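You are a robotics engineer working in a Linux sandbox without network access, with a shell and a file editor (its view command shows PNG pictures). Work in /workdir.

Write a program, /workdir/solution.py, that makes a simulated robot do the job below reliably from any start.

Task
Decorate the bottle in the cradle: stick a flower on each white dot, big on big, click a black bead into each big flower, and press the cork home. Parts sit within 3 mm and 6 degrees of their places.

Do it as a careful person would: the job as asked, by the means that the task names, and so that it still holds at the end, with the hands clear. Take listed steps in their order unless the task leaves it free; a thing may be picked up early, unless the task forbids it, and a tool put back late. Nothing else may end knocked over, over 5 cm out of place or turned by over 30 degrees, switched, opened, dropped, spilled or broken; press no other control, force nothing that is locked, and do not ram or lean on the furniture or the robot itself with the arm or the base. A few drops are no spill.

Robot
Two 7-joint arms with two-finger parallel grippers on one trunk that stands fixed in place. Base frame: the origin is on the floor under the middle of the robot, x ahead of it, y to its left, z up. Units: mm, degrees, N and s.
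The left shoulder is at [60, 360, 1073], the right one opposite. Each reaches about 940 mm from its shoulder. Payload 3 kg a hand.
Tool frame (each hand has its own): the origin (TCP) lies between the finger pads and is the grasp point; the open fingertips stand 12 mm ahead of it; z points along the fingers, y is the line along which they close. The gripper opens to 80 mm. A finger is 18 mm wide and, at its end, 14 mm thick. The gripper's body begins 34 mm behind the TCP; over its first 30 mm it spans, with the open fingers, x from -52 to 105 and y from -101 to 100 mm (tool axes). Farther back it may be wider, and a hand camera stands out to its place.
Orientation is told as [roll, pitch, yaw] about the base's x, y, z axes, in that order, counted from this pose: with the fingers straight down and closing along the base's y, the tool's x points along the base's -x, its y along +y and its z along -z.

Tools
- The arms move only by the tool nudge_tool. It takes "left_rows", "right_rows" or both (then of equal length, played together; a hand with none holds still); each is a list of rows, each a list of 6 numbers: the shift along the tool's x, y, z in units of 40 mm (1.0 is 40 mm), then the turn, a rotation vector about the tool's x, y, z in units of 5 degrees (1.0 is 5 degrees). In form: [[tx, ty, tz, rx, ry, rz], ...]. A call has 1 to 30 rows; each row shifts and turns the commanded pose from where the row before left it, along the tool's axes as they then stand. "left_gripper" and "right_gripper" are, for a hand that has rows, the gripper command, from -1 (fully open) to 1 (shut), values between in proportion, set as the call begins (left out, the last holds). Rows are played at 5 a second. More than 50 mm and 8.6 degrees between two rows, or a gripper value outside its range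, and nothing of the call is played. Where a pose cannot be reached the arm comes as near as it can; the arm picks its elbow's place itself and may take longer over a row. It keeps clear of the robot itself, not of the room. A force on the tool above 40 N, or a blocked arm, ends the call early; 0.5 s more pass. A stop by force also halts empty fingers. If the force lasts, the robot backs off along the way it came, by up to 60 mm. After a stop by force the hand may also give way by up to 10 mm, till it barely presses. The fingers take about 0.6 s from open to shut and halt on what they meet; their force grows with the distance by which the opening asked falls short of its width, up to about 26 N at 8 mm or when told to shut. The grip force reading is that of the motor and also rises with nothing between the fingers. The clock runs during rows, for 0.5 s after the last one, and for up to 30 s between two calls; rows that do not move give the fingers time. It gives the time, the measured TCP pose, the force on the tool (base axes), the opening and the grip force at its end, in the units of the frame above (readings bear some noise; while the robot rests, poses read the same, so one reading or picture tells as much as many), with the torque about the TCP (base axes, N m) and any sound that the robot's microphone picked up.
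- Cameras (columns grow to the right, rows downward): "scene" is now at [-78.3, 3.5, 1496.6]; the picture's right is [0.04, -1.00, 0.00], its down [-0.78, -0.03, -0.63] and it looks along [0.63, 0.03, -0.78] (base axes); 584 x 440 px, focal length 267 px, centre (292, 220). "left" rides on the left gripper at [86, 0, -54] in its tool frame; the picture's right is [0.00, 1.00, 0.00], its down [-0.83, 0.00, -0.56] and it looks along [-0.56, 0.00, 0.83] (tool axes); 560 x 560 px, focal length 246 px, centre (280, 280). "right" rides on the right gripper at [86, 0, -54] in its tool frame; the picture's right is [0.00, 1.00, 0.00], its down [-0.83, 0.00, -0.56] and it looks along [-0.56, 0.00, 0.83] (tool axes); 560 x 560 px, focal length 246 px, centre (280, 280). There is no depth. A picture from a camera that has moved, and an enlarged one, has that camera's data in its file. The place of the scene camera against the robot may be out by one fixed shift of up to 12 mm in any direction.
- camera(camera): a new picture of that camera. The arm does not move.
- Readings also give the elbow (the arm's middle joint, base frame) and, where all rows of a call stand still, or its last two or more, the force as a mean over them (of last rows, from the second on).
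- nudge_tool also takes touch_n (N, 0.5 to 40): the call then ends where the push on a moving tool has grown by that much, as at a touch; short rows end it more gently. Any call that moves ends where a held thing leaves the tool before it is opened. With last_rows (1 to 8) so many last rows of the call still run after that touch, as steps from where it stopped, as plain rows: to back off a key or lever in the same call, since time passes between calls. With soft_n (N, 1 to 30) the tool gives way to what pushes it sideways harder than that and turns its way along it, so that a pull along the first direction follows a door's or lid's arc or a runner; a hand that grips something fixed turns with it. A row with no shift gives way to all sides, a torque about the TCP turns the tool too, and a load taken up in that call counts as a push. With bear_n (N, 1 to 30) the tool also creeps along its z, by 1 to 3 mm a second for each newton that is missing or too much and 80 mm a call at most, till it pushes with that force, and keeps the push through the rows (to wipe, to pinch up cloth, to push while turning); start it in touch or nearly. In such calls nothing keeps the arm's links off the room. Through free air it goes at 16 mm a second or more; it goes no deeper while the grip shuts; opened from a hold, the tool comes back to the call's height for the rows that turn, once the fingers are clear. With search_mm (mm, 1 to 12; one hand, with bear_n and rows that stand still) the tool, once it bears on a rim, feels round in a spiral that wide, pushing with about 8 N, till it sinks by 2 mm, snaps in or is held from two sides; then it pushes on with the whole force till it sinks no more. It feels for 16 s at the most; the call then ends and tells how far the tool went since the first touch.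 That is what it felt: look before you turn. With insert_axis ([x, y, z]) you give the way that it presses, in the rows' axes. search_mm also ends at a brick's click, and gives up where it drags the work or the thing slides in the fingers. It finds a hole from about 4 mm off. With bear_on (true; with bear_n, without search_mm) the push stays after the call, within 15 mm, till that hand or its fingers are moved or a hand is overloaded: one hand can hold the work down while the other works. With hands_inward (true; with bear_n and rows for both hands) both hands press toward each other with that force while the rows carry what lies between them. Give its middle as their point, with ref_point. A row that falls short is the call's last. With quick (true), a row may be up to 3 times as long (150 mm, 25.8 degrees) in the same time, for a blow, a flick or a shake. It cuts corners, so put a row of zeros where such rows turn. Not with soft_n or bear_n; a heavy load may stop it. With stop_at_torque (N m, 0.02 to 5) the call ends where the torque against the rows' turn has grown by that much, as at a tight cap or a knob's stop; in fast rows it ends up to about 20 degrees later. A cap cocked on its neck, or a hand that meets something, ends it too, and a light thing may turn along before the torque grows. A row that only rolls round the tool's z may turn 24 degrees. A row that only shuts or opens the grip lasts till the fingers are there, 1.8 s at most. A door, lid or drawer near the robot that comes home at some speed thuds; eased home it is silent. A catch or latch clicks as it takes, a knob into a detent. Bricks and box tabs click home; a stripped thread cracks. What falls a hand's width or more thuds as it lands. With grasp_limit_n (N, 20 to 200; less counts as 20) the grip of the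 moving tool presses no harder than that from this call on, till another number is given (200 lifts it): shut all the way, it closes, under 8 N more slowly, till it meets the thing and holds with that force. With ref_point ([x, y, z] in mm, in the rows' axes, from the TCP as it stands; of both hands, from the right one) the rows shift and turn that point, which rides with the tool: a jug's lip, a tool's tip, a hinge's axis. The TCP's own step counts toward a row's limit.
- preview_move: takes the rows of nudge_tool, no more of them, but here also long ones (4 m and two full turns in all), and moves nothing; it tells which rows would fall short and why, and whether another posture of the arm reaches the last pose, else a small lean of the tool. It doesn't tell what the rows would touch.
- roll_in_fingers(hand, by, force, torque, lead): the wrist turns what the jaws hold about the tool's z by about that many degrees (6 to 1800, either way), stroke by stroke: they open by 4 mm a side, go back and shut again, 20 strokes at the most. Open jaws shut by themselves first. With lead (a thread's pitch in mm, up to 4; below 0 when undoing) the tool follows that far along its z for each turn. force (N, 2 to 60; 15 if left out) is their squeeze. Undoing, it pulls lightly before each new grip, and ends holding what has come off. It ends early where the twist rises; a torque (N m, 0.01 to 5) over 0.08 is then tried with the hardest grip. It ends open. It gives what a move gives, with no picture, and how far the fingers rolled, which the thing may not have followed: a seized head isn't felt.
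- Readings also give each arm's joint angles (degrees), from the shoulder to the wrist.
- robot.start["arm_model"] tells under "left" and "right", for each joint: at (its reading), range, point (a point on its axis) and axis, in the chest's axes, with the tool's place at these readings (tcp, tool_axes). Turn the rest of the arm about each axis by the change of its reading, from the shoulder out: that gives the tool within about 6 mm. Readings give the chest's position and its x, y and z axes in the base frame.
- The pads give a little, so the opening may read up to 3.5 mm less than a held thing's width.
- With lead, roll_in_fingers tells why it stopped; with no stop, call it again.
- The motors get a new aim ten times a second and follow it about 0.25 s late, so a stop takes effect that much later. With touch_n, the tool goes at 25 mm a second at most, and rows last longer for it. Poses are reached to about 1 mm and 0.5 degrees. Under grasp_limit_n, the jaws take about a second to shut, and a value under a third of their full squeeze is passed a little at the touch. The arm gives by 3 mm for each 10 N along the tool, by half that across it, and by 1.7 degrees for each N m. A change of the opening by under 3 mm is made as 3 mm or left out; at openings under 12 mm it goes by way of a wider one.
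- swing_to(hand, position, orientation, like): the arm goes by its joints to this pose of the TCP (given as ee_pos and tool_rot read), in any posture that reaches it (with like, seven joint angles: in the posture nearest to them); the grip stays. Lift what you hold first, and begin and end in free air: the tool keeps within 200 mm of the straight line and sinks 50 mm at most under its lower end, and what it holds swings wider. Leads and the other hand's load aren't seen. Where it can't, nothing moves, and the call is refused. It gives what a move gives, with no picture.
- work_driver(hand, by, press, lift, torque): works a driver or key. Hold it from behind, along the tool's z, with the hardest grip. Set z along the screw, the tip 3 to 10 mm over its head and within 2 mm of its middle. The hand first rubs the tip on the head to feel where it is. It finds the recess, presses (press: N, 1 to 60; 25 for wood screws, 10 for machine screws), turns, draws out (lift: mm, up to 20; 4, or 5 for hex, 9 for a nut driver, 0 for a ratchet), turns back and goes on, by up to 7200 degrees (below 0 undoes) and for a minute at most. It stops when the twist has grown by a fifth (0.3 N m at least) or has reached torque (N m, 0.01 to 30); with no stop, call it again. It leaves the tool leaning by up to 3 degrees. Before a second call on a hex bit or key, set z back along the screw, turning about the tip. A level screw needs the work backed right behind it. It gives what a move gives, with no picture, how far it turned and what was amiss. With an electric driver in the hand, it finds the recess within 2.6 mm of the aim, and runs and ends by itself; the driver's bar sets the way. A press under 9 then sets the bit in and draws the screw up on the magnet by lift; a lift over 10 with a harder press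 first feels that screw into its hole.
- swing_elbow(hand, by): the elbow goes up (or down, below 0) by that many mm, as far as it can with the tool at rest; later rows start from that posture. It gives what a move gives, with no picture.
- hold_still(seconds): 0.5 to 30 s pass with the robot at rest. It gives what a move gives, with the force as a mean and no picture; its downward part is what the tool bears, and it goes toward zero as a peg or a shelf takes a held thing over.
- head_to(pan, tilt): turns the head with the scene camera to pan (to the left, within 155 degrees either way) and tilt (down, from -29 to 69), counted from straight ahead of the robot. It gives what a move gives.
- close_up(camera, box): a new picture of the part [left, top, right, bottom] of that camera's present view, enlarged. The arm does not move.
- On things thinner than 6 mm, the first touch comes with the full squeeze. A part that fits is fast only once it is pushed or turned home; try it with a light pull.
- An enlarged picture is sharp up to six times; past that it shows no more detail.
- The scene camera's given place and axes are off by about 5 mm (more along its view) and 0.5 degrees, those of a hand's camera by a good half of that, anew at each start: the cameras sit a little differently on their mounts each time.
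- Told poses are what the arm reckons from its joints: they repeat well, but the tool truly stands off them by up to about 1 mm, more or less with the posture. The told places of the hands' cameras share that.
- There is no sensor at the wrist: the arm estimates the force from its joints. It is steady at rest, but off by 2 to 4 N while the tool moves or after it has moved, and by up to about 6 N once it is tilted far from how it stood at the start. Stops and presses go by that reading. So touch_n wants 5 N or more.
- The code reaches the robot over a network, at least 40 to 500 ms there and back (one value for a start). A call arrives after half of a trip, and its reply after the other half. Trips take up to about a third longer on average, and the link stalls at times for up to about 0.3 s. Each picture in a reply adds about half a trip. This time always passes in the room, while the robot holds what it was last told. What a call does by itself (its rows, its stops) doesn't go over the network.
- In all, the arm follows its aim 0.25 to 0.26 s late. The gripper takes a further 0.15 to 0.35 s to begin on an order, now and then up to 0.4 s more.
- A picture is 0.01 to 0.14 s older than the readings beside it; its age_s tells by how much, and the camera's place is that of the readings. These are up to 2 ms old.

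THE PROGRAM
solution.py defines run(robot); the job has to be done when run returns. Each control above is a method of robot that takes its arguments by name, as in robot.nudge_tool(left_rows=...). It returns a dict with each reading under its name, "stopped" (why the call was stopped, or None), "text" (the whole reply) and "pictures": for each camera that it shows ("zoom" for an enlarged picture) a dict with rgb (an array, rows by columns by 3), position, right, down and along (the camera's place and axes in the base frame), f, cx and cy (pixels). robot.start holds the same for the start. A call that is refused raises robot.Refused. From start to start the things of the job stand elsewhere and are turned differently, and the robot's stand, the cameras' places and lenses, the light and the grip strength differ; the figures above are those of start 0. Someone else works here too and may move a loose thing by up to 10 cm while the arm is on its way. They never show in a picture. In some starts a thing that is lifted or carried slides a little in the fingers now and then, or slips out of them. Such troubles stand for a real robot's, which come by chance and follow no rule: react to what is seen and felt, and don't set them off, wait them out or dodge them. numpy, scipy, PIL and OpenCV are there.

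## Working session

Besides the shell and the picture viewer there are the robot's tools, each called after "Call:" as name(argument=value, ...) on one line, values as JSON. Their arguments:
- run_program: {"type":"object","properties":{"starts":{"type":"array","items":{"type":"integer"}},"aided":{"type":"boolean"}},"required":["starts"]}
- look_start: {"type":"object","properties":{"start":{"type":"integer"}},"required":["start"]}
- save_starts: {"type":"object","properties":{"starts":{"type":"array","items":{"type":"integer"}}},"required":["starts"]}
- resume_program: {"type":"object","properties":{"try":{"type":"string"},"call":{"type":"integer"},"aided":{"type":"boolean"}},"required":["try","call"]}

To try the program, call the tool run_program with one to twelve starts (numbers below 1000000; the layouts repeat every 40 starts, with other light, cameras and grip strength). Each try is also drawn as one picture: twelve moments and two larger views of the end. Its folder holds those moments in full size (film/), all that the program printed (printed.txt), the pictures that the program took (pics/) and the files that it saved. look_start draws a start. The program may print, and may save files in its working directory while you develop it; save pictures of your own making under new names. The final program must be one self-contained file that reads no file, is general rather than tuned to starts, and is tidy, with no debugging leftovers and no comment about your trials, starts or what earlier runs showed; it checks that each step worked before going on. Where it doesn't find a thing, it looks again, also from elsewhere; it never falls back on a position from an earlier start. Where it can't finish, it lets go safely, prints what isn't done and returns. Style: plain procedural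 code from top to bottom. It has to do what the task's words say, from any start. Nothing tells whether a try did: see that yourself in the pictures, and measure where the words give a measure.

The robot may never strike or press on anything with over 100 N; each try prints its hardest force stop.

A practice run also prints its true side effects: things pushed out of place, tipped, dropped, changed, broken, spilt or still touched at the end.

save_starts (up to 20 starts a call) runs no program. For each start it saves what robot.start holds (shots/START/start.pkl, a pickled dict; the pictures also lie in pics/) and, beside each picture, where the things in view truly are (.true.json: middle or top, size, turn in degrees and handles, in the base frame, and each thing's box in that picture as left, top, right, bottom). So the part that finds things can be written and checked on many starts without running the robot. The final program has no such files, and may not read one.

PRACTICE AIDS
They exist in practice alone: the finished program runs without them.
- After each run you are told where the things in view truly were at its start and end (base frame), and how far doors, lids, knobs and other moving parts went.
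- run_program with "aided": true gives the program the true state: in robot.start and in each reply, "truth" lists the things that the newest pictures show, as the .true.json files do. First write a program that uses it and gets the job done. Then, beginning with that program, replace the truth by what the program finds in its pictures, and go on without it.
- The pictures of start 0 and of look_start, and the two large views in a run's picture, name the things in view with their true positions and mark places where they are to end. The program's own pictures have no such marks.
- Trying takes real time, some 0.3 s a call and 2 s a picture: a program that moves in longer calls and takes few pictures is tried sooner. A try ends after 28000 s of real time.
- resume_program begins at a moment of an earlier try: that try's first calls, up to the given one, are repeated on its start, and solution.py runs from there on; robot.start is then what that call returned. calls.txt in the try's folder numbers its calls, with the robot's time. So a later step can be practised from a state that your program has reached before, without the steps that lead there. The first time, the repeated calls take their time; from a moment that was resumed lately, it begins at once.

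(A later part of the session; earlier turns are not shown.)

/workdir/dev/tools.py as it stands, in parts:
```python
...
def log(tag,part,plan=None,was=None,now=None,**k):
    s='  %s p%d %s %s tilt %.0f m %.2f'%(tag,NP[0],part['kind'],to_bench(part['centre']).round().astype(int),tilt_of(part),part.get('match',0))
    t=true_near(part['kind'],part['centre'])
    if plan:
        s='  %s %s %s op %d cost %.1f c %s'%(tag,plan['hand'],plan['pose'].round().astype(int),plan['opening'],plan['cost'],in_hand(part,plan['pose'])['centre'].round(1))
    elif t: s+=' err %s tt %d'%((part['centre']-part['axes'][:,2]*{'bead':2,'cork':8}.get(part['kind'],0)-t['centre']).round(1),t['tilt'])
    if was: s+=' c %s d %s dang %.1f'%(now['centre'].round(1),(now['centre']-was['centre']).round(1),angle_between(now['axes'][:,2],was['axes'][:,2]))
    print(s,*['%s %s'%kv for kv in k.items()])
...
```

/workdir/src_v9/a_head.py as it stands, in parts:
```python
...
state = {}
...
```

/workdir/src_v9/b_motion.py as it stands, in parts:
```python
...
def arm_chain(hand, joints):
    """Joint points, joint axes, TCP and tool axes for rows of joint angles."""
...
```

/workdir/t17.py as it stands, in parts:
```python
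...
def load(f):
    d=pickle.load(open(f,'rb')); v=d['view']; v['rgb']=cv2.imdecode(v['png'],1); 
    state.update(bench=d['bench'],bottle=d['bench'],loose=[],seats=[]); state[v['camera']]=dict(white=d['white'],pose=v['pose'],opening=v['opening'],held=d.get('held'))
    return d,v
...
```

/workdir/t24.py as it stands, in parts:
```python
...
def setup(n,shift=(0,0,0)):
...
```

```bash
cd /workdir; cat > t34.py <<'EOF'
from t24 import *
setup(31)
m=state['robot'].start['arm_model']['left']
print(m['range']); 
for j4 in (0,20,30,38,44,50,60,80):
    J=np.array([[0,60,0,j4,0,0,0]],float)
    p,l,t,a=arm_chain('left',J)
    print(j4,[round(np.linalg.norm(p[0,k]-p[0,1])) for k in range(7)],round(np.linalg.norm(t[0]-p[0,1])),round(np.linalg.norm(t[0]-p[0,5])),p[0,1].round())
EOF
python3 t34.py; grep -h "stretched" runs/054_*/log.txt | cut -c1-330 | head -5; grep -n "slope\|0.13" src_v*/j_job.py | head -20; head -50 dev/ex21.py
```

```text
[[-164.0, 164.0], [-99.0, 99.0], [-164.0, 164.0], [6.0, 174.0], [-164.0, 164.0], [-33.0, 179.0], [-209.0, 119.0]]
0 [0, 0, 316, 327, 700, 700, 812] 911 225 [  60.  360. 1073.]
20 [0, 0, 316, 327, 718, 718, 841] 938 225 [  60.  360. 1073.]
30 [0, 0, 316, 327, 719, 719, 846] 942 225 [  60.  360. 1073.]
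38 [0, 0, 316, 327, 716, 716, 846] 940 225 [  60.  360. 1073.]
44 [0, 0, 316, 327, 711, 711, 843] 936 225 [  60.  360. 1073.]
50 [0, 0, 316, 327, 705, 705, 838] 930 225 [  60.  360. 1073.]
60 [0, 0, 316, 327, 690, 690, 826] 914 225 [  60.  360. 1073.]
80 [0, 0, 316, 327, 644, 644, 782] 864 225 [  60.  360. 1073.]
    x left None [ 809   41  936    0   45 -180] [802  68 930   0 -15 -20] [  31   45  -12   86  -46   13 -112] left hand would fall short: row 4, 5 (row 4: the arm is stretched; short by 4.0 mm and 26.0 degrees; another posture of the arm reaches the last pose)
    x left 0 [ 809   41  936    0   45 -180] [802  68 930   0 -15 -20] [  31   45  -12   86  -46   13 -112] left hand would fall short: row 3, 4, 5 (row 3: the arm is stretched; short by 3.0 mm and 22.0 degrees; another posture of the arm reaches the last pose)
    x left None [822 133 906   0 -30 -60] [ 853   42  848    0   30 -198] [  1  48  17  81  17  34 -62] left hand would fall short: row 3, 4, 5 (row 3: the arm is stretched; short by 14.0 mm and 18.0 degrees; another posture of the arm reaches the last pose)
    x left 0 [822 133 906   0 -30 -60] [ 853   42  848    0   30 -198] [  1  48  17  81  17  34 -62] left hand would fall short: row 4, 5, 6, 7, 8, 9 (row 4: the arm is stretched; short by 11.0 mm and 12.0 degrees; another posture of the arm reaches the last pose)
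    x right None [788  35 940   1  45 200] [778  31 933   0 -15  20] [  31   47   -6   86  -29    4 -143] right hand would fall short: row 4, 5, 6, 7, 8 (row 4: the arm is stretched; short by 1.0 mm and 25.0 degrees; another posture of the arm reaches the last pose)
src_v3/j_job.py:128:    force, slope = [(18, 0.13), (18, 0.18), (22, 0.13)][(seat["tries"] - 1) % 3]
src_v3/j_job.py:129:    return press(hand, point, -UP, force, 2.5, part, slope * inward) is not None
src_v4/j_job.py:133:    force, slope = [(18, 0.13), (18, 0.18), (22, 0.13)][(seat["tries"] - 1) % 3]
src_v4/j_job.py:134:    return press(hand, point, -UP, force, 2.5, part, slope * inward) is not None
src_v5/j_job.py:128:    depth = press(hand, point, -UP, 18, 2.5, part, 0.13 * inward)
src_v6/j_job.py:151:    depth = press(hand, point, -UP, 18, 2.5, part, 0.13 * inward)
src_v7/j_job.py:143:    depth = press(hand, point, -UP, 20, 3, part, 0.13 * inward)
src_v8/j_job.py:147:    depth = press(hand, point, -UP, 20, 3, part, 0.13 * inward)
src_v9/j_job.py:162:    depth = press(hand, point, -UP, 20, 3, part, 0.13 * inward)
real_run=run
def run(robot):
    spy(robot); quiet()
    real_run(robot)
    say('HOME %s tries %s real %d'%(''.join(str(int(s['home'])) for s in state['seats']),[s['tries'] for s in state['seats']],time.time()-T0))
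    final_truth()
    say('--- extra')
    for seat in state['seats'][:6]:
        if seat['part']:
            attempt(with_either_hand,try_flower,seat); attempt(check_work)
    real_rise=rise
    def spy_rise(hand,height=25):
        if state[hand]['held']:
            f0=state[hand]['force']; fs=[]
            for k in range(6):
                real_rise(hand,1.5); fs.append(round(float((state[hand]['force']-f0)[2]),1))
            say('pull %s'%fs)
        real_rise(hand,height)
    globals()['rise']=spy_rise
    seat=state['seats'][4]
    b0=state['bottle']['centre']
    attempt(set_flower,seat); globals()['rise']=real_rise
    free_hands(); attempt(check_work)
    say('bottle moved %s'%(state['bottle']['centre']-b0).round(1))
    seat.update(home=False,tries=0)
    attempt(fill,seat); free_hands(); attempt(check_work); final_truth()
```

```bash
cd /workdir; cat > t35.py <<'EOF'
import pickle,glob,sys,re,numpy as np
from scipy.spatial.transform import Rotation as R
D=np.array([(-14.3,-21.6),(-0.3,23.3),(31.8,-7.5),(46.6,27.3),(66.6,-25.7),(79.1,8.4)])
for d in sys.argv[1:]:
    print(d)
    L=open(d+'/log.txt').read().split('\n'); what={}; cur=''
    for l in L:
        if l.startswith('SEAT'): cur=l[5:32].split(' t ')[0]
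        if 'press pose' in l: cur+=' P'
        m=re.match(r'  check p(\d+)',l)
        if m: what[int(m.group(1))]=cur
    last={}
    for f in sorted(glob.glob(d+'/d_*_check.pkl')):
        T=pickle.load(open(f,'rb'))['truth']; n=int(f.split('d_')[-1][:3])
        b=[t for t in T if 'painted' in t['name']][0]; A=R.from_rotvec([0,0,b['yaw']-90],degrees=True).as_matrix()
        s=''
        for t in T:
            if 'resin' in t['name']:
                p=(np.array(t['centre'])-b['centre'])@A; k=np.linalg.norm(D-p[:2],axis=1).argmin(); o=np.r_[p[:2]-D[k],p[2]]
                if np.linalg.norm(o[:2])<8:
                    if k not in last or np.linalg.norm(o-last[k])>0.35: s+=' #%d %s t%s y%s'%(k,o.round(1),t['tilt'],t['yaw'])
                    last[k]=o
        if s or 'cork' in what.get(n,''): print('  ',n,what.get(n),s)
EOF
python3 t35.py runs/054_* runs/053_start111
```

```text
runs/054_start111
   26 big [-14. -22.  22.] try 0   #0 [-0.7  0.6 26. ] t0 y173.0
   40 big [-0. 23. 22.] try 0  #1 [-0.7 -0.3 26. ] t0 y-36.0
   41 big [-0. 23. 22.] try 1 P  #0 [-0.7 -0.4 26. ] t0 y173.0 #1 [-0.7 -1.3 26. ] t0 y-36.0
   50 big [32. -8. 22.] try 0  #2 [-0.8 -0.5 26. ] t0 y12.0
   51 big [32. -9. 22.] try 1 P  #0 [-0.7  0.6 26. ] t0 y173.0 #2 [-0.8  0.5 26. ] t0 y12.0 #1 [-0.7 -0.3 26. ] t0 y-36.0
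   60 small [48. 26. 22.] try 0 t  #3 [-0.6 -0.3 26. ] t0 y107.0
   70 small [ 67. -27.  22.] try   #4 [-0.6  0.7 26. ] t0 y168.0
   71 small [ 67. -27.  22.] try  P  #4 [-0.6 -0.3 26. ] t0 y168.0
   72 small [ 67. -27.  22.] try  P  #3 [-0.6 -1.3 26. ] t0 y107.0 #4 [ 0.4 -3.3 26. ] t0 y165.0
   79 small [ 67. -27.  22.] try   #3 [-0.6 -0.3 26. ] t0 y107.0 #4 [ 0.4 -1.3 26. ] t0 y-176.0
   80 small [ 67. -27.  22.] try  P  #4 [ 1.4  0.7 26. ] t0 y-176.0
   81 small [ 67. -27.  22.] try  P  #4 [ 2.4  0.7 26. ] t0 y-176.0
   88 small [ 67. -27.  22.] try   #4 [ 0.4  1.7 26. ] t0 y-176.0
   89 small [ 67. -27.  22.] try  P  #4 [ 0.4  0.7 26. ] t0 y-176.0
   90 small [ 67. -27.  22.] try  P  #4 [ 0.4 -1.3 26. ] t0 y-176.0
   91 small [ 68. -27.  22.] try  P  #4 [ 0.4 -2.3 26. ] t0 y-176.0
   98 small [ 67. -27.  22.] try   #4 [-0.6  0.7 26. ] t0 y-170.0
   99 small [ 67. -27.  22.] try  P  #4 [-0.6  1.7 26. ] t0 y-170.0
   108 small [79.  7. 22.] try 0 t  #3 [-0.6 -1.3 26. ] t0 y107.0 #5 [-1.1  0.6 26. ] t0 y-30.0 #4 [-0.6  0.7 26. ] t0 y-170.0
   109 small [80.  7. 22.] try 1 t P  #5 [-1.1 -0.4 26. ] t0 y-31.0
   117 bead [ 2. 22. 31.] try 0  #1 [ 0.3 -0.3 27. ] t2 y-36.0
   120 bead [-0. 21. 31.] try 1 P  #2 [-0.8 -0.5 26. ] t0 y12.0 #1 [ 0.3 -1.3 27. ] t2 y-36.0
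   121 big [ 0. 22. 22.] try 0 P  #2 [-0.8  0.5 26. ] t0 y12.0 #1 [-0.7 -0.3 27. ] t2 y-36.0 #5 [-1.1  0.6 26. ] t0 y-30.0 #4 [ 0.4  1.7 26. ] t0 y-170.0
   138 bead [ 32. -10.  31.] try 0  #4 [-0.6  1.7 26. ] t0 y-170.0
   140 big [ 32. -10.  22.] try 0  P  #2 [-0.8 -0.5 26. ] t0 y12.0 #1 [-0.7 -1.3 27. ] t2 y-36.0 #5 [-1.1 -0.4 26. ] t0 y-30.0 #4 [-0.6  0.7 26. ] t0 y-170.0
   152 bead [-14. -24.  30.] try 0  #0 [-0.7 -0.4 26. ] t0 y173.0
   153 bead [-14. -24.  30.] try 1 P  #3 [-0.6 -2.3 26. ] t0 y107.0
   161 cork [-103.   -3.    0.] tr  #0 [ 0.3  0.6 26. ] t0 y173.0 #2 [-0.8  0.5 26. ] t0 y12.0 #1 [ 0.3 -0.3 27. ] t2 y-36.0 #3 [-1.6 -1.3 26. ] t0 y107.0 #5 [-1.1  0.6 26. ] t0 y-30.0 #4 [-3.6  1.7 26. ] t0 y-170.0
   162 small [47. 27. 22.] try 2 t P  #0 [ 0.3 -0.4 26. ] t0 y173.0 #2 [-0.8 -0.5 26. ] t0 y12.0 #1 [ 0.3 -1.3 27. ] t2 y-36.0 #3 [-0.6 -0.3 26. ] t0 y107.0 #5 [-1.1 -0.4 26. ] t0 y-30.0 #4 [-3.6  0.7 26. ] t0 y-170.0
runs/054_start151
   26 big [-14. -22.  22.] try 0   #0 [-0.7  0.6 26. ] t0 y173.0
   42 big [-0. 23. 22.] try 0  #0 [-0.7 -0.4 26. ] t0 y173.0 #1 [ 0.3 -0.3 26. ] t0 y71.0
   43 big [-0. 24. 22.] try 1 P  #0 [-0.7  0.6 26. ] t0 y173.0
   52 big [32. -8. 22.] try 0  #0 [ 0.3  0.6 26. ] t0 y173.0 #2 [-0.8  0.5 26. ] t0 y18.0 #1 [ 1.3 -0.3 26. ] t0 y72.0
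   53 big [32. -8. 22.] try 1 P  #0 [-0.7  0.6 26. ] t0 y173.0 #2 [-1.8  0.5 26. ] t0 y18.0 #1 [ 0.3 -0.3 26. ] t0 y72.0
   78 small [47. 26. 22.] try 2 t  #3 [ 0.4 -0.3 26. ] t0 y65.0
   90 small [47. 26. 22.] try 4 t  #3 [-0.6 -1.3 26. ] t0 y144.0
   100 small [ 67. -26.  22.] try   #4 [-0.6  1.7 26. ] t0 y-84.0
   101 small [ 67. -26.  22.] try  P  #4 [-0.6  0.7 26. ] t0 y-84.0
   593 bead [-0. 22. 31.] try 0  #4 [-0.6  1.7 26. ] t0 y-84.0
   594 bead [ 0. 24. 31.] try 1 P  #4 [-0.6  0.7 26. ] t0 y-84.0
   595 big [-0. 22. 22.] try 0 P  #4 [-0.6  1.7 26. ] t0 y-84.0 #3 [-0.6 -0.3 26. ] t0 y144.0
   634 cork [-103.   -1.    0.] tr  #2 [-0.8  0.5 26. ] t0 y18.0 #3 [-4.6 -1.3 26. ] t0 y144.0
   641 small [47. 27. 22.] try 6 t  #3 [-0.6 -0.3 26. ] t0 y138.0
runs/054_start31
   26 big [-14. -22.  22.] try 0   #0 [ 0.3  0.6 26. ] t0 y174.0
   40 big [-0. 22. 22.] try 0  #0 [-0.7  0.6 26. ] t0 y174.0 #1 [-0.7 -1.3 26. ] t0 y72.0
   50 big [32. -9. 22.] try 0  #2 [-0.8  0.5 26. ] t0 y18.0
   51 big [32. -8. 22.] try 1 P  #0 [ 0.3  0.6 26. ] t0 y174.0 #2 [ 0.2 -0.5 26. ] t0 y18.0
   60 small [48. 27. 22.] try 0 t  #3 [-0.6 -1.3 26. ] t0 y108.0
   70 small [ 68. -26.  22.] try   #4 [ 0.4  0.7 26. ] t0 y168.0
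   71 small [ 67. -26.  22.] try  P  #4 [ 1.4 -0.3 26. ] t0 y168.0
   72 small [ 67. -27.  22.] try  P  #4 [ 0.4 -1.3 26. ] t0 y167.0
   73 small [ 67. -27.  22.] try  P  #4 [-1.6 -1.3 26. ] t0 y167.0
   74 small [ 67. -27.  22.] try  P  #4 [ 0.4 -2.3 26. ] t0 y167.0
   75 small [ 67. -27.  22.] try  P  #4 [ 0.4 -3.3 26. ] t0 y167.0
   83 small [ 67. -27.  22.] try   #4 [ 0.4 -1.3 26. ] t0 y157.0
   84 small [ 68. -27.  22.] try  P  #4 [ 0.4  0.7 26. ] t0 y156.0
   85 small [ 68. -27.  22.] try  P  #3 [-1.6 -1.3 26. ] t0 y108.0
   96 small [80.  7. 22.] try 0 t  #3 [-0.6 -1.3 26. ] t0 y108.0 #5 [-1.1 -0.4 26. ] t0 y30.0
   97 small [79.  8. 22.] try 1 t P  #0 [-0.7  0.6 26. ] t0 y174.0 #2 [-0.8 -0.5 26. ] t0 y19.0 #3 [-1.6 -2.3 26. ] t0 y108.0 #4 [-0.6  0.7 26. ] t0 y156.0
   109 bead [-0. 21. 31.] try 1 P  #1 [-0.7 -2.3 26. ] t0 y73.0
   110 big [-1. 22. 22.] try 0 P  #0 [ 0.3  0.6 26. ] t0 y174.0 #2 [-0.8  0.5 26. ] t0 y19.0 #1 [-0.7 -1.3 26. ] t0 y73.0 #3 [-1.6 -1.3 26. ] t0 y109.0 #5 [-1.1  0.6 26. ] t0 y31.0 #4 [-0.6  1.7 26. ] t0 y156.0
   123 bead [32. -9. 31.] try 1 P  #0 [-0.7  0.6 26. ] t0 y174.0 #2 [-0.8 -0.5 26. ] t0 y19.0
   124 big [31. -9. 22.] try 0 P  #0 [ 0.3  0.6 26. ] t0 y174.0 #2 [ 0.2 -0.5 26. ] t0 y19.0 #1 [ 0.3 -1.3 26. ] t0 y73.0 #3 [-0.6 -1.3 26. ] t0 y109.0 #5 [-1.1 -0.4 26. ] t0 y30.0 #4 [ 0.4  0.7 26. ] t0 y156.0
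   136 bead [-14. -23.  30.] try 0  #0 [-0.7  0.6 26. ] t0 y174.0 #2 [-0.8 -0.5 26. ] t0 y19.0 #1 [-0.7 -1.3 26. ] t0 y73.0 #3 [-1.6 -1.3 26. ] t0 y109.0 #4 [-0.6  0.7 26. ] t0 y156.0
   138 big [-15. -24.  22.] try 0  P  #0 [ 0.3  0.6 26. ] t0 y174.0 #2 [ 0.2 -0.5 26. ] t0 y19.0 #1 [ 0.3 -2.3 26. ] t0 y73.0 #3 [-0.6 -2.3 26. ] t0 y109.0 #4 [ 0.4  0.7 26. ] t0 y156.0
   145 cork [-103.   -2.   -0.] tr  #2 [ 0.2  0.5 26. ] t0 y18.0 #1 [ 0.3 -1.3 26. ] t0 y72.0 #3 [-1.6 -1.3 26. ] t0 y108.0 #5 [-1.1  0.6 26. ] t0 y30.0 #4 [ 0.4  1.7 26. ] t0 y156.0
   146 small [47. 27. 22.] try 2 t P  #0 [ 0.3  1.6 26. ] t0 y174.0 #3 [-1.6 -0.3 26. ] t0 y108.0
runs/054_start71
   26 big [-14. -22.  22.] try 0   #0 [-0.7  0.6 26. ] t0 y174.0
   38 big [-0. 22. 22.] try 0  #1 [-3.7 -6.3 26. ] t0 y67.0
   48 big [-0. 22. 22.] try 1  #0 [ 0.3  0.6 26. ] t0 y174.0 #1 [ 0.3 -0.3 26. ] t0 y66.0
   49 big [-0. 22. 22.] try 2 P  #1 [ 1.3  0.7 26. ] t0 y66.0
   67 big [32. -9. 22.] try 1  #0 [-0.7  0.6 26. ] t0 y174.0 #2 [ 0.2  0.5 26. ] t0 y-9.0 #1 [ 0.3  0.7 26. ] t0 y66.0
   68 big [ 32. -10.  22.] try 2  P  #0 [ 0.3  0.6 26. ] t0 y174.0 #2 [ 1.2  0.5 26. ] t0 y-9.0
   77 small [46. 25. 22.] try 0 t  #3 [-0.6 -0.3 26. ] t0 y108.0
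   87 small [ 67. -27.  22.] try   #4 [ 1.4  0.7 26. ] t0 y175.0
   90 small [ 66. -27.  22.] try  P  #4 [ 2.4 -0.3 26. ] t0 y175.0
   99 small [ 66. -28.  22.] try   #4 [ 1.4 -0.3 26. ] t0 y156.0
   109 small [79.  7. 22.] try 0 t  #0 [-0.7  0.6 26. ] t0 y174.0 #2 [ 0.2  0.5 26. ] t0 y-9.0 #5 [-1.1  0.6 26. ] t0 y-30.0 #4 [ 0.4 -0.3 26. ] t0 y156.0
   110 small [79.  7. 22.] try 1 t P  #4 [ 0.4 -1.3 26. ] t0 y156.0
   121 bead [ 1. 22. 31.] try 1 P  #1 [ 0.3 -0.3 26. ] t0 y66.0 #3 [-0.6 -1.3 26. ] t0 y108.0
   123 big [-0. 21. 22.] try 0 P  #0 [ 0.3  0.6 26. ] t0 y174.0 #2 [ 1.2  0.5 26. ] t0 y-9.0 #1 [ 0.3  0.7 26. ] t0 y67.0 #3 [-0.6 -0.3 26. ] t0 y108.0 #5 [-0.1  1.6 26. ] t0 y-30.0 #4 [ 1.4 -0.3 26. ] t0 y156.0
   140 bead [32. -9. 31.] try 1 P  #5 [-0.1  0.6 26. ] t0 y-30.0
   141 big [ 31. -11.  22.] try 0  P  #2 [ 0.2  0.5 26. ] t0 y-9.0 #4 [ 1.4 -1.3 26. ] t0 y156.0
   163 cork [-104.   -3.   -0.] tr  #2 [ 0.2 -0.5 26. ] t0 y-9.0 #1 [ 1.3 -0.3 26. ] t0 y66.0 #3 [-1.6 -2.3 26. ] t0 y107.0 #5 [-0.1 -0.4 26. ] t0 y-30.0 #4 [-0.6 -1.3 26. ] t0 y156.0
   165 small [47. 27. 22.] try 2 t P  #2 [ 0.2  0.5 26. ] t0 y-9.0 #3 [-0.6  1.7 26. ] t0 y107.0 #4 [ 0.4 -1.3 26. ] t0 y156.0
   168 small [ 67. -26.  22.] try  P  #4 [-0.6 -2.3 26. ] t0 y156.0
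   169 small [ 67. -26.  22.] try  P  #4 [-0.6 -3.3 26. ] t0 y156.0
   176 small [ 67. -26.  22.] try   #4 [ 0.4  0.7 26. ] t0 y150.0
   177 small [ 68. -26.  22.] try  P  #2 [ 0.2 -0.5 26. ] t0 y-9.0 #3 [-0.6  0.7 26. ] t0 y107.0
runs/053_start111
   28 big [-14. -22.  22.] try 0   #0 [ 0.3  0.6 26. ] t0 y173.0
   60 big [-0. 22. 22.] try 2  #1 [ 3.3 -0.3 26. ] t0 y1.0
   70 big [-0. 22. 22.] try 3  #0 [-0.7  0.6 26. ] t0 y173.0 #1 [-0.7 -1.3 26. ] t0 y-1.0
   71 big [ 0. 23. 22.] try 4 P  #1 [-0.7 -2.3 26. ] t0 y-1.0
   80 big [32. -9. 22.] try 0  #2 [-0.8 -0.5 26. ] t0 y18.0 #1 [-0.7 -1.3 26. ] t0 y-1.0
   81 big [32. -9. 22.] try 1 P  #1 [-0.7 -2.3 26. ] t0 y-1.0
   90 small [48. 26. 22.] try 0 t  #3 [-0.6 -2.3 26. ] t0 y108.0
   100 small [ 67. -27.  22.] try   #4 [ 0.4 -0.3 26. ] t0 y168.0
   101 small [ 67. -27.  22.] try  P  #4 [-0.6 -0.3 26. ] t0 y168.0
   102 small [ 67. -27.  22.] try  P  #4 [ 0.4 -1.3 26. ] t0 y168.0
   103 small [ 67. -27.  22.] try  P  #4 [ 0.4 -3.3 26. ] t0 y168.0
   110 small [ 67. -27.  22.] try   #4 [-0.6 -1.3 26. ] t0 y156.0
   111 small [ 67. -27.  22.] try  P  #4 [ 0.4 -2.3 26. ] t0 y156.0
   120 small [79.  7. 22.] try 0 t  #5 [-1.1 -0.4 26. ] t0 y-29.0
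   121 small [79.  7. 22.] try 1 t P  #0 [-0.3  0.3 26. ] t0 y173.0 #2 [-0.7  0.  26. ] t0 y18.0 #1 [-1.1 -2.3 26. ] t0 y-1.0 #3 [-1.  -1.5 26. ] t0 y108.0 #5 [-1.2 -0.  26. ] t0 y-29.0 #4 [ 0.9 -1.1 26. ] t0 y156.0
   131 bead [ 2. 22. 31.] try 0  #0 [-0.7  0.6 26. ] t0 y173.0 #2 [-0.8 -0.5 26. ] t0 y18.0 #1 [-0.7 -2.3 26. ] t0 y-1.0 #3 [-0.6 -2.3 26. ] t0 y108.0 #5 [-1.1 -0.4 26. ] t0 y-29.0 #4 [ 0.4 -2.3 26. ] t0 y156.0
   132 bead [-0. 21. 31.] try 1 P  #0 [-0.7  1.6 26. ] t0 y173.0 #2 [-0.8  0.5 26. ] t0 y18.0 #1 [-0.7 -1.3 26. ] t0 y-1.0 #3 [-0.6 -1.3 26. ] t0 y108.0 #5 [-1.1  0.6 26. ] t0 y-29.0 #4 [ 0.4 -1.3 26. ] t0 y156.0
   133 big [ 0. 22. 22.] try 0 P  #0 [-0.7  0.6 26. ] t0 y173.0 #2 [-0.8 -0.5 26. ] t0 y18.0 #1 [-0.7 -2.3 26. ] t0 y-1.0 #3 [-0.6 -2.3 26. ] t0 y108.0 #5 [-1.1 -0.4 26. ] t0 y-28.0
   152 big [ 32. -10.  22.] try 0  P  #0 [ 0.3  0.6 26. ] t0 y173.0 #1 [ 0.3 -2.3 26. ] t0 y-1.0 #3 [ 0.4 -2.3 26. ] t0 y108.0 #5 [-0.1 -0.4 26. ] t0 y-28.0 #4 [ 0.4 -2.3 26. ] t0 y157.0
   166 big [-14. -23.  22.] try 0  P  #0 [ 0.3  1.6 26. ] t0 y173.0 #2 [-0.8  0.5 26. ] t0 y18.0 #1 [ 0.3 -1.3 26. ] t0 y-1.0 #3 [ 0.4 -1.3 26. ] t0 y108.0 #5 [-0.1  0.6 26. ] t0 y-28.0 #4 [ 0.4 -1.3 26. ] t0 y157.0
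   173 cork [-103.   -1.    0.] tr  #0 [-0.7  0.6 26. ] t0 y173.0 #2 [-0.8 -0.5 26. ] t0 y18.0 #1 [-0.7 -2.3 26. ] t0 y-1.0 #3 [-1.6 -2.3 26. ] t0 y108.0 #5 [-1.1 -0.4 26. ] t0 y-28.0 #4 [-0.6 -1.3 26. ] t0 y157.0
   174 small [47. 27. 22.] try 2 t P  #0 [-0.7  1.6 26. ] t0 y173.0 #2 [-0.8  0.5 26. ] t0 y18.0 #1 [-0.7 -1.3 26. ] t0 y-1.0 #5 [-1.1  0.6 26. ] t0 y-28.0
   181 small [47. 27. 22.] try 3 t  #0 [ 0.3  0.6 26. ] t0 y173.0 #3 [ 0.4 -0.3 26. ] t0 y108.0
   182 small [47. 26. 22.] try 4 t P  #0 [-0.7  0.6 26. ] t0 y173.0 #3 [ 0.4 -3.3 26. ] t0 y108.0 #5 [-1.1 -0.4 26. ] t0 y-28.0
   189 small [48. 26. 22.] try 5 t  #0 [ 0.3  0.6 26. ] t0 y173.0 #2 [ 0.2  0.5 26. ] t0 y18.0 #1 [ 0.3 -1.3 26. ] t0 y-1.0 #3 [ 0.4 -0.3 26. ] t0 y121.0 #5 [-0.1 -0.4 26. ] t0 y-28.0
   383 small [ 68. -27.  22.] try  P  #0 [-0.7  0.6 26. ] t0 y173.0 #2 [-0.8  0.5 26. ] t0 y18.0 #1 [-0.7 -1.3 26. ] t0 y-1.0 #5 [-1.1 -0.4 26. ] t0 y-28.0 #4 [-1.6 -2.3 26. ] t0 y157.0
   390 small [ 68. -27.  22.] try   #4 [-0.6  0.7 26. ] t0 y149.0
```

```bash
cd /workdir; ls -lt dev | head -20; for f in 15 16 17 18 19 20 22; do echo "=== ex$f"; head -42 dev/ex$f.py | cut -c1-190; done | head -230
```

```text
total 128
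-rw-r--r-- 1 agent agent 1947 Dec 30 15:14 ex25.py
-rw-r--r-- 1 agent agent  325 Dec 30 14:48 ex24.py
-rw-r--r-- 1 agent agent  257 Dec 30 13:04 ex23.py
-rw-r--r-- 1 agent agent 5006 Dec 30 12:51 tools.py
-rw-r--r-- 1 agent agent  295 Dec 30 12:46 ex22.py
-rw-r--r-- 1 agent agent 1067 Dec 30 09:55 ex21.py
-rw-r--r-- 1 agent agent 1571 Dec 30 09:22 ex20.py
-rw-r--r-- 1 agent agent  234 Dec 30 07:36 full.py
-rw-r--r-- 1 agent agent 1147 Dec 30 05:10 ex19.py
-rw-r--r-- 1 agent agent 7511 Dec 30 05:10 exlib.py
-rw-r--r-- 1 agent agent 1087 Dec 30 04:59 ex18.py
-rw-r--r-- 1 agent agent 2403 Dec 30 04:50 ex17.py
-rw-r--r-- 1 agent agent 1117 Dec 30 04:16 ex16.py
-rw-r--r-- 1 agent agent 1479 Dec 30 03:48 ex15.py
-rw-r--r-- 1 agent agent 3791 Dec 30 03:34 ex14.py
-rw-r--r-- 1 agent agent 2837 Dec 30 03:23 ex13.py
-rw-r--r-- 1 agent agent 1782 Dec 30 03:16 ex12.py
-rw-r--r-- 1 agent agent 1815 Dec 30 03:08 ex11.py
-rw-r--r-- 1 agent agent  716 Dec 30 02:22 ex10.py
=== ex15
STEPS=[(0,0),(11,3),(16,3),(22,3),(30,3),(37,3),(20,28),(0,0)]
def run(robot):
    quiet(); spy(robot); prepare(robot); w=which()
    seats=state['seats'][:6]
    for seat in seats:
        b=to_bench(seat['centre']); edge=abs(b[1])>15
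        dv=[-0.5,-2,-1,-4][w] if edge else 0
        du=0 if edge or w!=3 else (5 if seat['kind']=='small' else 14)
        for attempt in range(3):
            try:
                hand=put(seat,du,dv); break
            except Trouble as e:
                say('put failed %s'%e); seat['part']=None; free_hands(); check_work()
        else: continue
        try:
            r,y,t,o=rel(hand,seat)
            say('%s %s %s du%d dv%.1f true%s off%s'%(seat['kind'],fmt(b[:2]),hand,du,dv,fmt(r),fmt(o)))
            held=0; sign=1
            for F,s in STEPS:
                felt=press_twist(hand,seat,F,s,20*sign); sign=-sign
                r,y2,t,o=rel(hand,seat); dy=(y2-y+180)%360-180; y=y2
                say('   F%d s%d felt%s dyaw %d tilt %d off%s'%(F,s,fmt(felt),dy,t,fmt(o)))
                held=held+1 if abs(dy)<3 else 0
                if held==2: break
            u=state['bench']['axes'][:,0]
            d=-u if (abs(b[0]-79)<5 or abs(b[0]-32)<5) else u
            if abs(b[0]-67)<5: d=-u
            f=shove(hand,seat,d,3)
            r,y2,t,o=rel(hand,seat)
            say('   shove f%.0f off%s true%s'%(f,fmt(o),fmt(r)))
        except Trouble as e:
            say('trouble %s'%e)
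        free_hands(); check_work()
=== ex16
def run(robot):
    quiet(); spy(robot); prepare(robot); w=which(); reference()
    seats=sorted(state['seats'][:6],key=lambda s:s['uv'][0])
    u=state['bench']['axes'][:,0]
    STEPS=[[(0,0),(9,2),(15,2),(25,2),(12,20)],[(9,2),(15,2),(25,2),(12,20)],[(9,2),(9,2),(15,2),(25,2)],[(22,2),(9,2),(15,2),(12,20)]][w]
    for seat in seats:
        for attempt in range(3):
            try:
                hand=put(seat,0.7,-0.3,touch=[6,0,6,0][w]); break
            except Trouble as e:
                say('put failed %s'%e); seat['part']=None; free_hands(); check_work()
        else: continue
        try:
            z=where(hand,seat)
            say('%s %s %s off%s spin %d'%(seat['kind'],fmt(seat['uv']),hand,fmt(z['off']),z['spin']%72))
            for F,s in STEPS:
                line=gentle(hand,seat,F,s) if F else 'none'
                z=where(hand,seat)
                stuck,txt=nudge_test(hand,seat,-u if z['off'][0]>-0.4 else u)
                say('  %s %s'%(line,txt))
                if stuck: break
        except Trouble as e:
            say('trouble %s'%e)
        free_hands(); check_work()
=== ex17
def scan(hand,u0,vs):
    arm=state[hand]; make_room_for(hand)
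    U,V=state['bench']['axes'].T[:2]
    C=[]
    for yaw in range(-180,181,15):
        A=axes_of([0,0,0,0,30,yaw])
        if abs(A[:,1]@U)>0.99:
            for pitch in (30,20,-20,-30):
                p=pose_with(from_bench([u0,0,22]),np.array([-9*np.sign(pitch),0,12.]),0,pitch,yaw)
                C.append((strain(hand,p[None])[0]+10*(clearance(np.array([shifted(p,V*v+UP*6) for v in vs]),0,obstacles()).min()<1),p))
    for c,p in sorted(C,key=lambda k:k[0]):
        if c<10 and travel(hand,shifted(p,V*vs[0]+UP*15),0,[shifted(p,V*vs[-1])]): break
    else: say('no scan pose'); return
    row=[]
    tip=np.array([-9*np.sign(p[4]),0,12.])
    for v in vs:
        q=shifted(p,V*v)
        move(hand,[shifted(q,UP*3)],step=6); arm['idle force']=arm['force']
        creep(hand,shifted(q,-UP*9),5); bear(hand,-UP,5,5)
        t=to_bench(arm['pose'][:3]+axes_of(arm['pose'])@tip)
        row.append('%.1f:%.2f'%(t[1],t[2]))
        move(hand,[shifted(q,UP*3)],step=4)
    rise(hand)
    say('scan u%d %s lean toward v %.1f: %s'%(u0,hand,-axes_of(p)[:,2]@V,' '.join(row)))
def trial(seat,kind,du,dv,steps,prefer):
    s=dict(seat,kind=kind,part=None); state['seats'].append(s)
    for attempt in range(3):
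        try:
            hand=put(s,du,dv); break
        except Trouble as e:
            say('put failed %s'%e); s['part']=None; free_hands(); check_work()
    else: return
    try:
        z=where(hand,s)
        say('%s on %s %s %s off%s'%(kind,seat['kind'],fmt(seat['uv']),hand,fmt(z['off'])))
        for F,t in steps:
            line=gentle(hand,s,F,t); where(hand,s)
            stuck,txt=nudge_test(hand,s,prefer)
            say('  %s %s'%(line.split(' under')[0],txt))
            if stuck: break
    except Trouble as e:
        say('trouble %s'%e)
=== ex18
def run(robot):
    quiet(); spy(robot); prepare(robot); w=which(); reference()
    S=sorted(state['seats'][:6],key=lambda s:s['uv'][0])
    u=state['bench']['axes'][:,0]
    STEPS=[[(12,2,3,0),(20,2,3,0),(12,2,0,10),(20,2,0,10)],[(12,2,6,0),(20,2,6,0),(12,2,0,10),(20,2,0,10)],[(12,2,0,10),(20,2,0,10),(12,2,3,0),(20,2,3,0)]][w]
    for seat in [S[1],S[3],S[4]]:
        for attempt in range(3):
            try:
                hand=put(seat,0.7,0); break
            except Trouble as e:
                say('put failed %s'%e); seat['part']=None; free_hands(); check_work()
        else: continue
        try:
            z=where(hand,seat)
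            say('%s %s %s off%s'%(seat['kind'],fmt(seat['uv']),hand,fmt(z['off'])))
            for step in STEPS:
                line=gentle(hand,seat,*step)
                z=where(hand,seat)
                stuck,txt=nudge_test(hand,seat,-u if z['off'][0]>-1.4 else u)
                say('  %s %s'%(line,txt))
                if stuck: break
        except Trouble as e:
            say('trouble %s'%e)
        free_hands(); check_work()
=== ex19
VAR={'t3':dict(p=(14,2,3)),'t6':dict(p=(14,2,6)),'t10':dict(p=(14,2,10)),'edge':dict(p=(14,2,0,0,20)),
     'g0':dict(g=15,tilt=0),'gin':dict(g=15,tilt=2),'gout':dict(g=15,tilt=-2)}
def run(robot):
    quiet(); spy(robot); prepare(robot); w=which(); reference()
    S=sorted(state['seats'][:6],key=lambda s:s['uv'][0])
    u=state['bench']['axes'][:,0]; names=list(VAR); home=state['bottle']['centre'].copy()
    for n in range(21):
        name=names[(n+2*w)%7]; V=VAR[name]; seat=S[3+(n//7+w)%2] if n<14 else S[3]
        try:
            hand=put(seat,0,0,V.get('g',0),6,V.get('tilt',0))
            z=where(hand,seat)
            line=gentle(hand,seat,*V['p']) if 'p' in V else ''
            z2=where(hand,seat)
            stuck,txt=nudge_test(hand,seat,-u if (state['bottle']['centre']-home)@u>-2 else u)
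            say('%s %s %s put%s %s %s'%(name,'back' if seat is S[3] else 'front',hand[0],fmt(z['off']),line,txt))
            state['loose']=[dict(seat['part'],sure=9)]+state['loose']
        except Trouble as e:
            say('%s trouble %s'%(name,e))
        seat['part']=None; state['tried']=[]
        free_hands(); check_work()
=== ex20
def run(robot):
    spy(robot); quiet()
    state.clear()
    state.update(robot=robot, loose=[], seats=[], snapped=False, slid=0)
    for hand in HANDS:
        state[hand] = {"pose": np.zeros(6), "mount": np.zeros(9), "held": None}
    note(robot.start); prepare()
    S=state['seats']; state['seats']=S=[S[0],S[1]]+[s for s in S if s.get('under') is S[0] or s.get('under') is S[1]]
    def work():
        while seat := next_seat():
            attempt(fill,seat); free_hands(); attempt(check_work)
    work()
    for s in S[:2]:
        say('after bead:'); attempt(with_either_hand,try_flower,s); free_hands(); attempt(check_work)
    acts=[(28,0,0.5),(18,0.13,2.5),(28,0.1,0.5),(18,0.18,2.5),(28,0,0.5),(14,0.18,2.5),(28,0.1,0.5),(18,'p',2.5),(28,0,0.5),(18,'p',2.5)]
    for n,(F,sl,t) in enumerate(acts):
        for s in S[:2]:
            s['tries']=0
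            if not s['part']:
                say('repick'); attempt(set_flower,s); free_hands(); attempt(check_work)
                if not s['part']: continue
            def step(hand,seat):
                state['snapped']=False
                if sl=='p': return press(hand,top_of(seat['part'])+17*inward_of(seat),-UP,F,t,seat['part']) is not None
                return press(hand,top_of(bead_in(seat)),-UP,F,t,bead_in(seat),sl*inward_of(seat)) is not None
            say('%s F%d slope %s t%.1f ->'%('was stuck' if s['home'] else 'was loose',F,sl,t))
            attempt(with_either_hand,step,s) and attempt(with_either_hand,try_flower,s)
            free_hands(); attempt(check_work)
    final_truth()
=== ex22
def run(robot):
    state.clear(); state.update(robot=robot, loose=[], seats=[], snapped=False, slid=0)
    for hand in HANDS: state[hand] = {"pose": np.zeros(6), "mount": np.zeros(9), "held": None}
    TR[:]=robot.start['truth']
    note(robot.hold_still(seconds=0.5)); quiet()
    tilt_test()
```

```bash
cd /workdir; ls runs | sed 's/_start/ /' | awk '{a[$1]=a[$1]" "$2} END{for(k in a) print k":"a[k]}' | sort | tail -42 | cut -c1-80 | paste - - ; grep -l "TILT" runs/0[23]*/out.txt | head -0; for r in 028 029 030 031 032 033 034 035 036; do grep -H "TILT" runs/${r}_*/out.txt 2>/dev/null | sed 's/None None//; s/\[[^]]*\]//' | cut -c6-170; done | head -50
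```

```text
013: 31 4	014: 13 15 24 31
015: 0	016: 0
017: 0	018: 0
019: 0 3	020: 0 3
021: 0 24 3 4	022: 0 24 3 4
023: 0 24 3 4	024: 3 4
025: 0 24 3 4	026: 0 24 3 4
027: 0 24 3 4	028: 0 24 3 4
029: 3 4	030: 3
031: 3	032: 0 3 4
033: 0 3 4	034: 0 24 3 4
035: 24 3 5 7	036: 1 13 15 24 31 38
037: 38	038: 38
039: 38	040: 38
041: 38	042: 24
043: 13 16 24 31 39 9	044: 12 16 2 39 5 7
045: 10 11 15 3 4 8	046: 16 7
047: 10 2 24 39 5 7	048: 40 41 46 54 57 58
049: 19 20 21 22 40 58	050: 20
051: 19 20 23 25 26 40	052: 27 28 29 30 32 33 34 35 36 37 38
053: 104 111 118 119 34 92 93 96	054: 111 151 31 71
```

```bash
cd /workdir; for r in 024 025 026 027 028; do for d in runs/${r}_*; do echo "== $d"; (cat $d/out.txt 2>/dev/null || cat $d/printed.txt) | grep -i "scan\|t3 \|t6 \|t10 \|edge \|g0 \|gin \|gout " | cut -c1-260 | head -24; done; done | head -150; sed -n 1,200p dev/exlib.py | grep -n "def " 
```

```text
== runs/024_start3
== runs/024_start4
== runs/025_start0
dot0 tilt6 F27 s2 dv0 off[-1.   1.9  0.2] at[45.7 27.5] t8: loose slip 2.6 db -0.7 f[0.2 0.6 0.9] up48
dot1 tilt6 F27 s2 dv0 off[-0.1  1.8 -0.1] at[ 66.5 -25.5] t2: loose slip 3.5 db 0.0 f[-0.1 -1.3 -0.4] up47
dot0 tilt6 F27 s2 dv0 off[-1.   1.9  0.2] at[45.7 27.5] t8: loose slip 2.6 db -0.7 f[0.2 0.6 0.9] up48
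dot1 tilt6 F27 s2 dv0 off[-0.1  1.8 -0.1] at[ 66.5 -25.5] t2: loose slip 3.5 db 0.0 f[-0.1 -1.3 -0.4] up47
== runs/025_start24
== runs/025_start3
dot0 tilt3 F20 s3 dv0 off[ 0.8  3.9 -0.1] at[47.4 30.4] t3: loose slip 4.2 db 0.0 f[ 0.3 -0.5 -0.2] up47
dot0 tilt6 F21 s3 dv0 off[-0.   1.4  0.2] at[46.7 26.9] t6: loose slip 4.0 db -0.7 f[ 0.2 -0.4  0.5] up48
dot1 tilt3 F21 s3 dv0 off[0.  1.9 0.4] at[ 67.6 -25. ] t4: loose slip 5.6 db 0.0 f[-1.6 -0.7 -0.3] up47
dot1 tilt6 F21 s3 dv0 off[1.  2.1 0.5] at[ 67.6 -25. ] t5: loose slip 4.2 db 0.0 f[ 0.3 -1.5  0.7] up47
dot2 tilt6 F21 s3 dv0 off[0.4 0.8 0.7] at[79.1  8.5] t6: loose slip 5.6 db 0.0 f[-1.6  0.7 -0.7] up49
dot0 tilt3 F20 s3 dv0 off[ 0.8  3.9 -0.1] at[47.4 30.4] t3: loose slip 4.2 db 0.0 f[ 0.3 -0.5 -0.2] up47
dot0 tilt6 F21 s3 dv0 off[-0.   1.4  0.2] at[46.7 26.9] t6: loose slip 4.0 db -0.7 f[ 0.2 -0.4  0.5] up48
dot1 tilt3 F21 s3 dv0 off[0.  1.9 0.4] at[ 67.6 -25. ] t4: loose slip 5.6 db 0.0 f[-1.6 -0.7 -0.3] up47
dot1 tilt6 F21 s3 dv0 off[1.  2.1 0.5] at[ 67.6 -25. ] t5: loose slip 4.2 db 0.0 f[ 0.3 -1.5  0.7] up47
dot2 tilt6 F21 s3 dv0 off[0.4 0.8 0.7] at[79.1  8.5] t6: loose slip 5.6 db 0.0 f[-1.6  0.7 -0.7] up49
== runs/025_start4
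== runs/026_start0
== runs/026_start24
== runs/026_start3
== runs/026_start4
== runs/027_start0
== runs/027_start24
== runs/027_start3
== runs/027_start4
== runs/028_start0
== runs/028_start24
== runs/028_start3
== runs/028_start4
2:def say(s):
4:def rel(hand,seat):
11:def put(seat,du=0,dv=0,grip_force=0,touch=6,tilt=0):
29:def press_twist(hand,seat,F,s,twist=20,light=6):
46:def shove(hand,seat,d,far):
58:def fmt(a): return '(%s)'%','.join('%.1f'%x for x in a)
59:def which():
61:def quiet():
65:def surf(v): return 22*(1-np.abs(np.clip(v,-45,45)/50)**3.5)**(1/3.5)+0.2
66:def paint_plan(view,b,u0,u1,v0,v1):
75:def reference():
84:def where(hand,seat):
99:def nudge_test(hand,seat,prefer):
124:def gentle(hand,seat,F,s,tilt=0,off=0,lean=0):
```

```bash
cd /workdir; grep -l "^scan\|# scan" runs/0[12]*/*.txt | head; grep -h "^scan\|# scan" runs/0[12]*/*.txt | sort -u | cut -c1-400 | head; grep -l " front \| back " runs/0[12]*/out.txt; cat $(grep -l " front \| back " runs/0[12]*/out.txt) | cut -c1-200 | sort | head -100
```

```text
(no output)
```

```bash
cd /workdir; grep -l "def scan" runs/*/solution.py | head -5;  grep -l "'gout'" runs/*/solution.py | head; for d in $(grep -l "'gout'" runs/*/solution.py | xargs -n1 dirname); do ls $d | head -8 | tr '\n' ' '; echo; done; grep -rl "scan u" runs --include=*.txt | head
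```

```text
runs/029_start3/solution.py
runs/029_start4/solution.py
runs/030_start3/solution.py
runs/031_start3/solution.py
runs/033_start0/solution.py
runs/033_start3/solution.py
runs/033_start4/solution.py
calls.txt d_021_held.pkl d_030_check.pkl d_034_held.pkl d_042_check.pkl d_046_held.pkl d_055_check.pkl d_059_held.pkl 
calls.txt d_022_held.pkl d_030_check.pkl d_034_held.pkl d_042_check.pkl d_046_held.pkl d_055_check.pkl d_059_held.pkl 
calls.txt d_021_held.pkl d_028_check.pkl d_032_held.pkl d_041_check.pkl d_045_held.pkl d_053_check.pkl d_057_held.pkl 
runs/031_start3/out.txt
```

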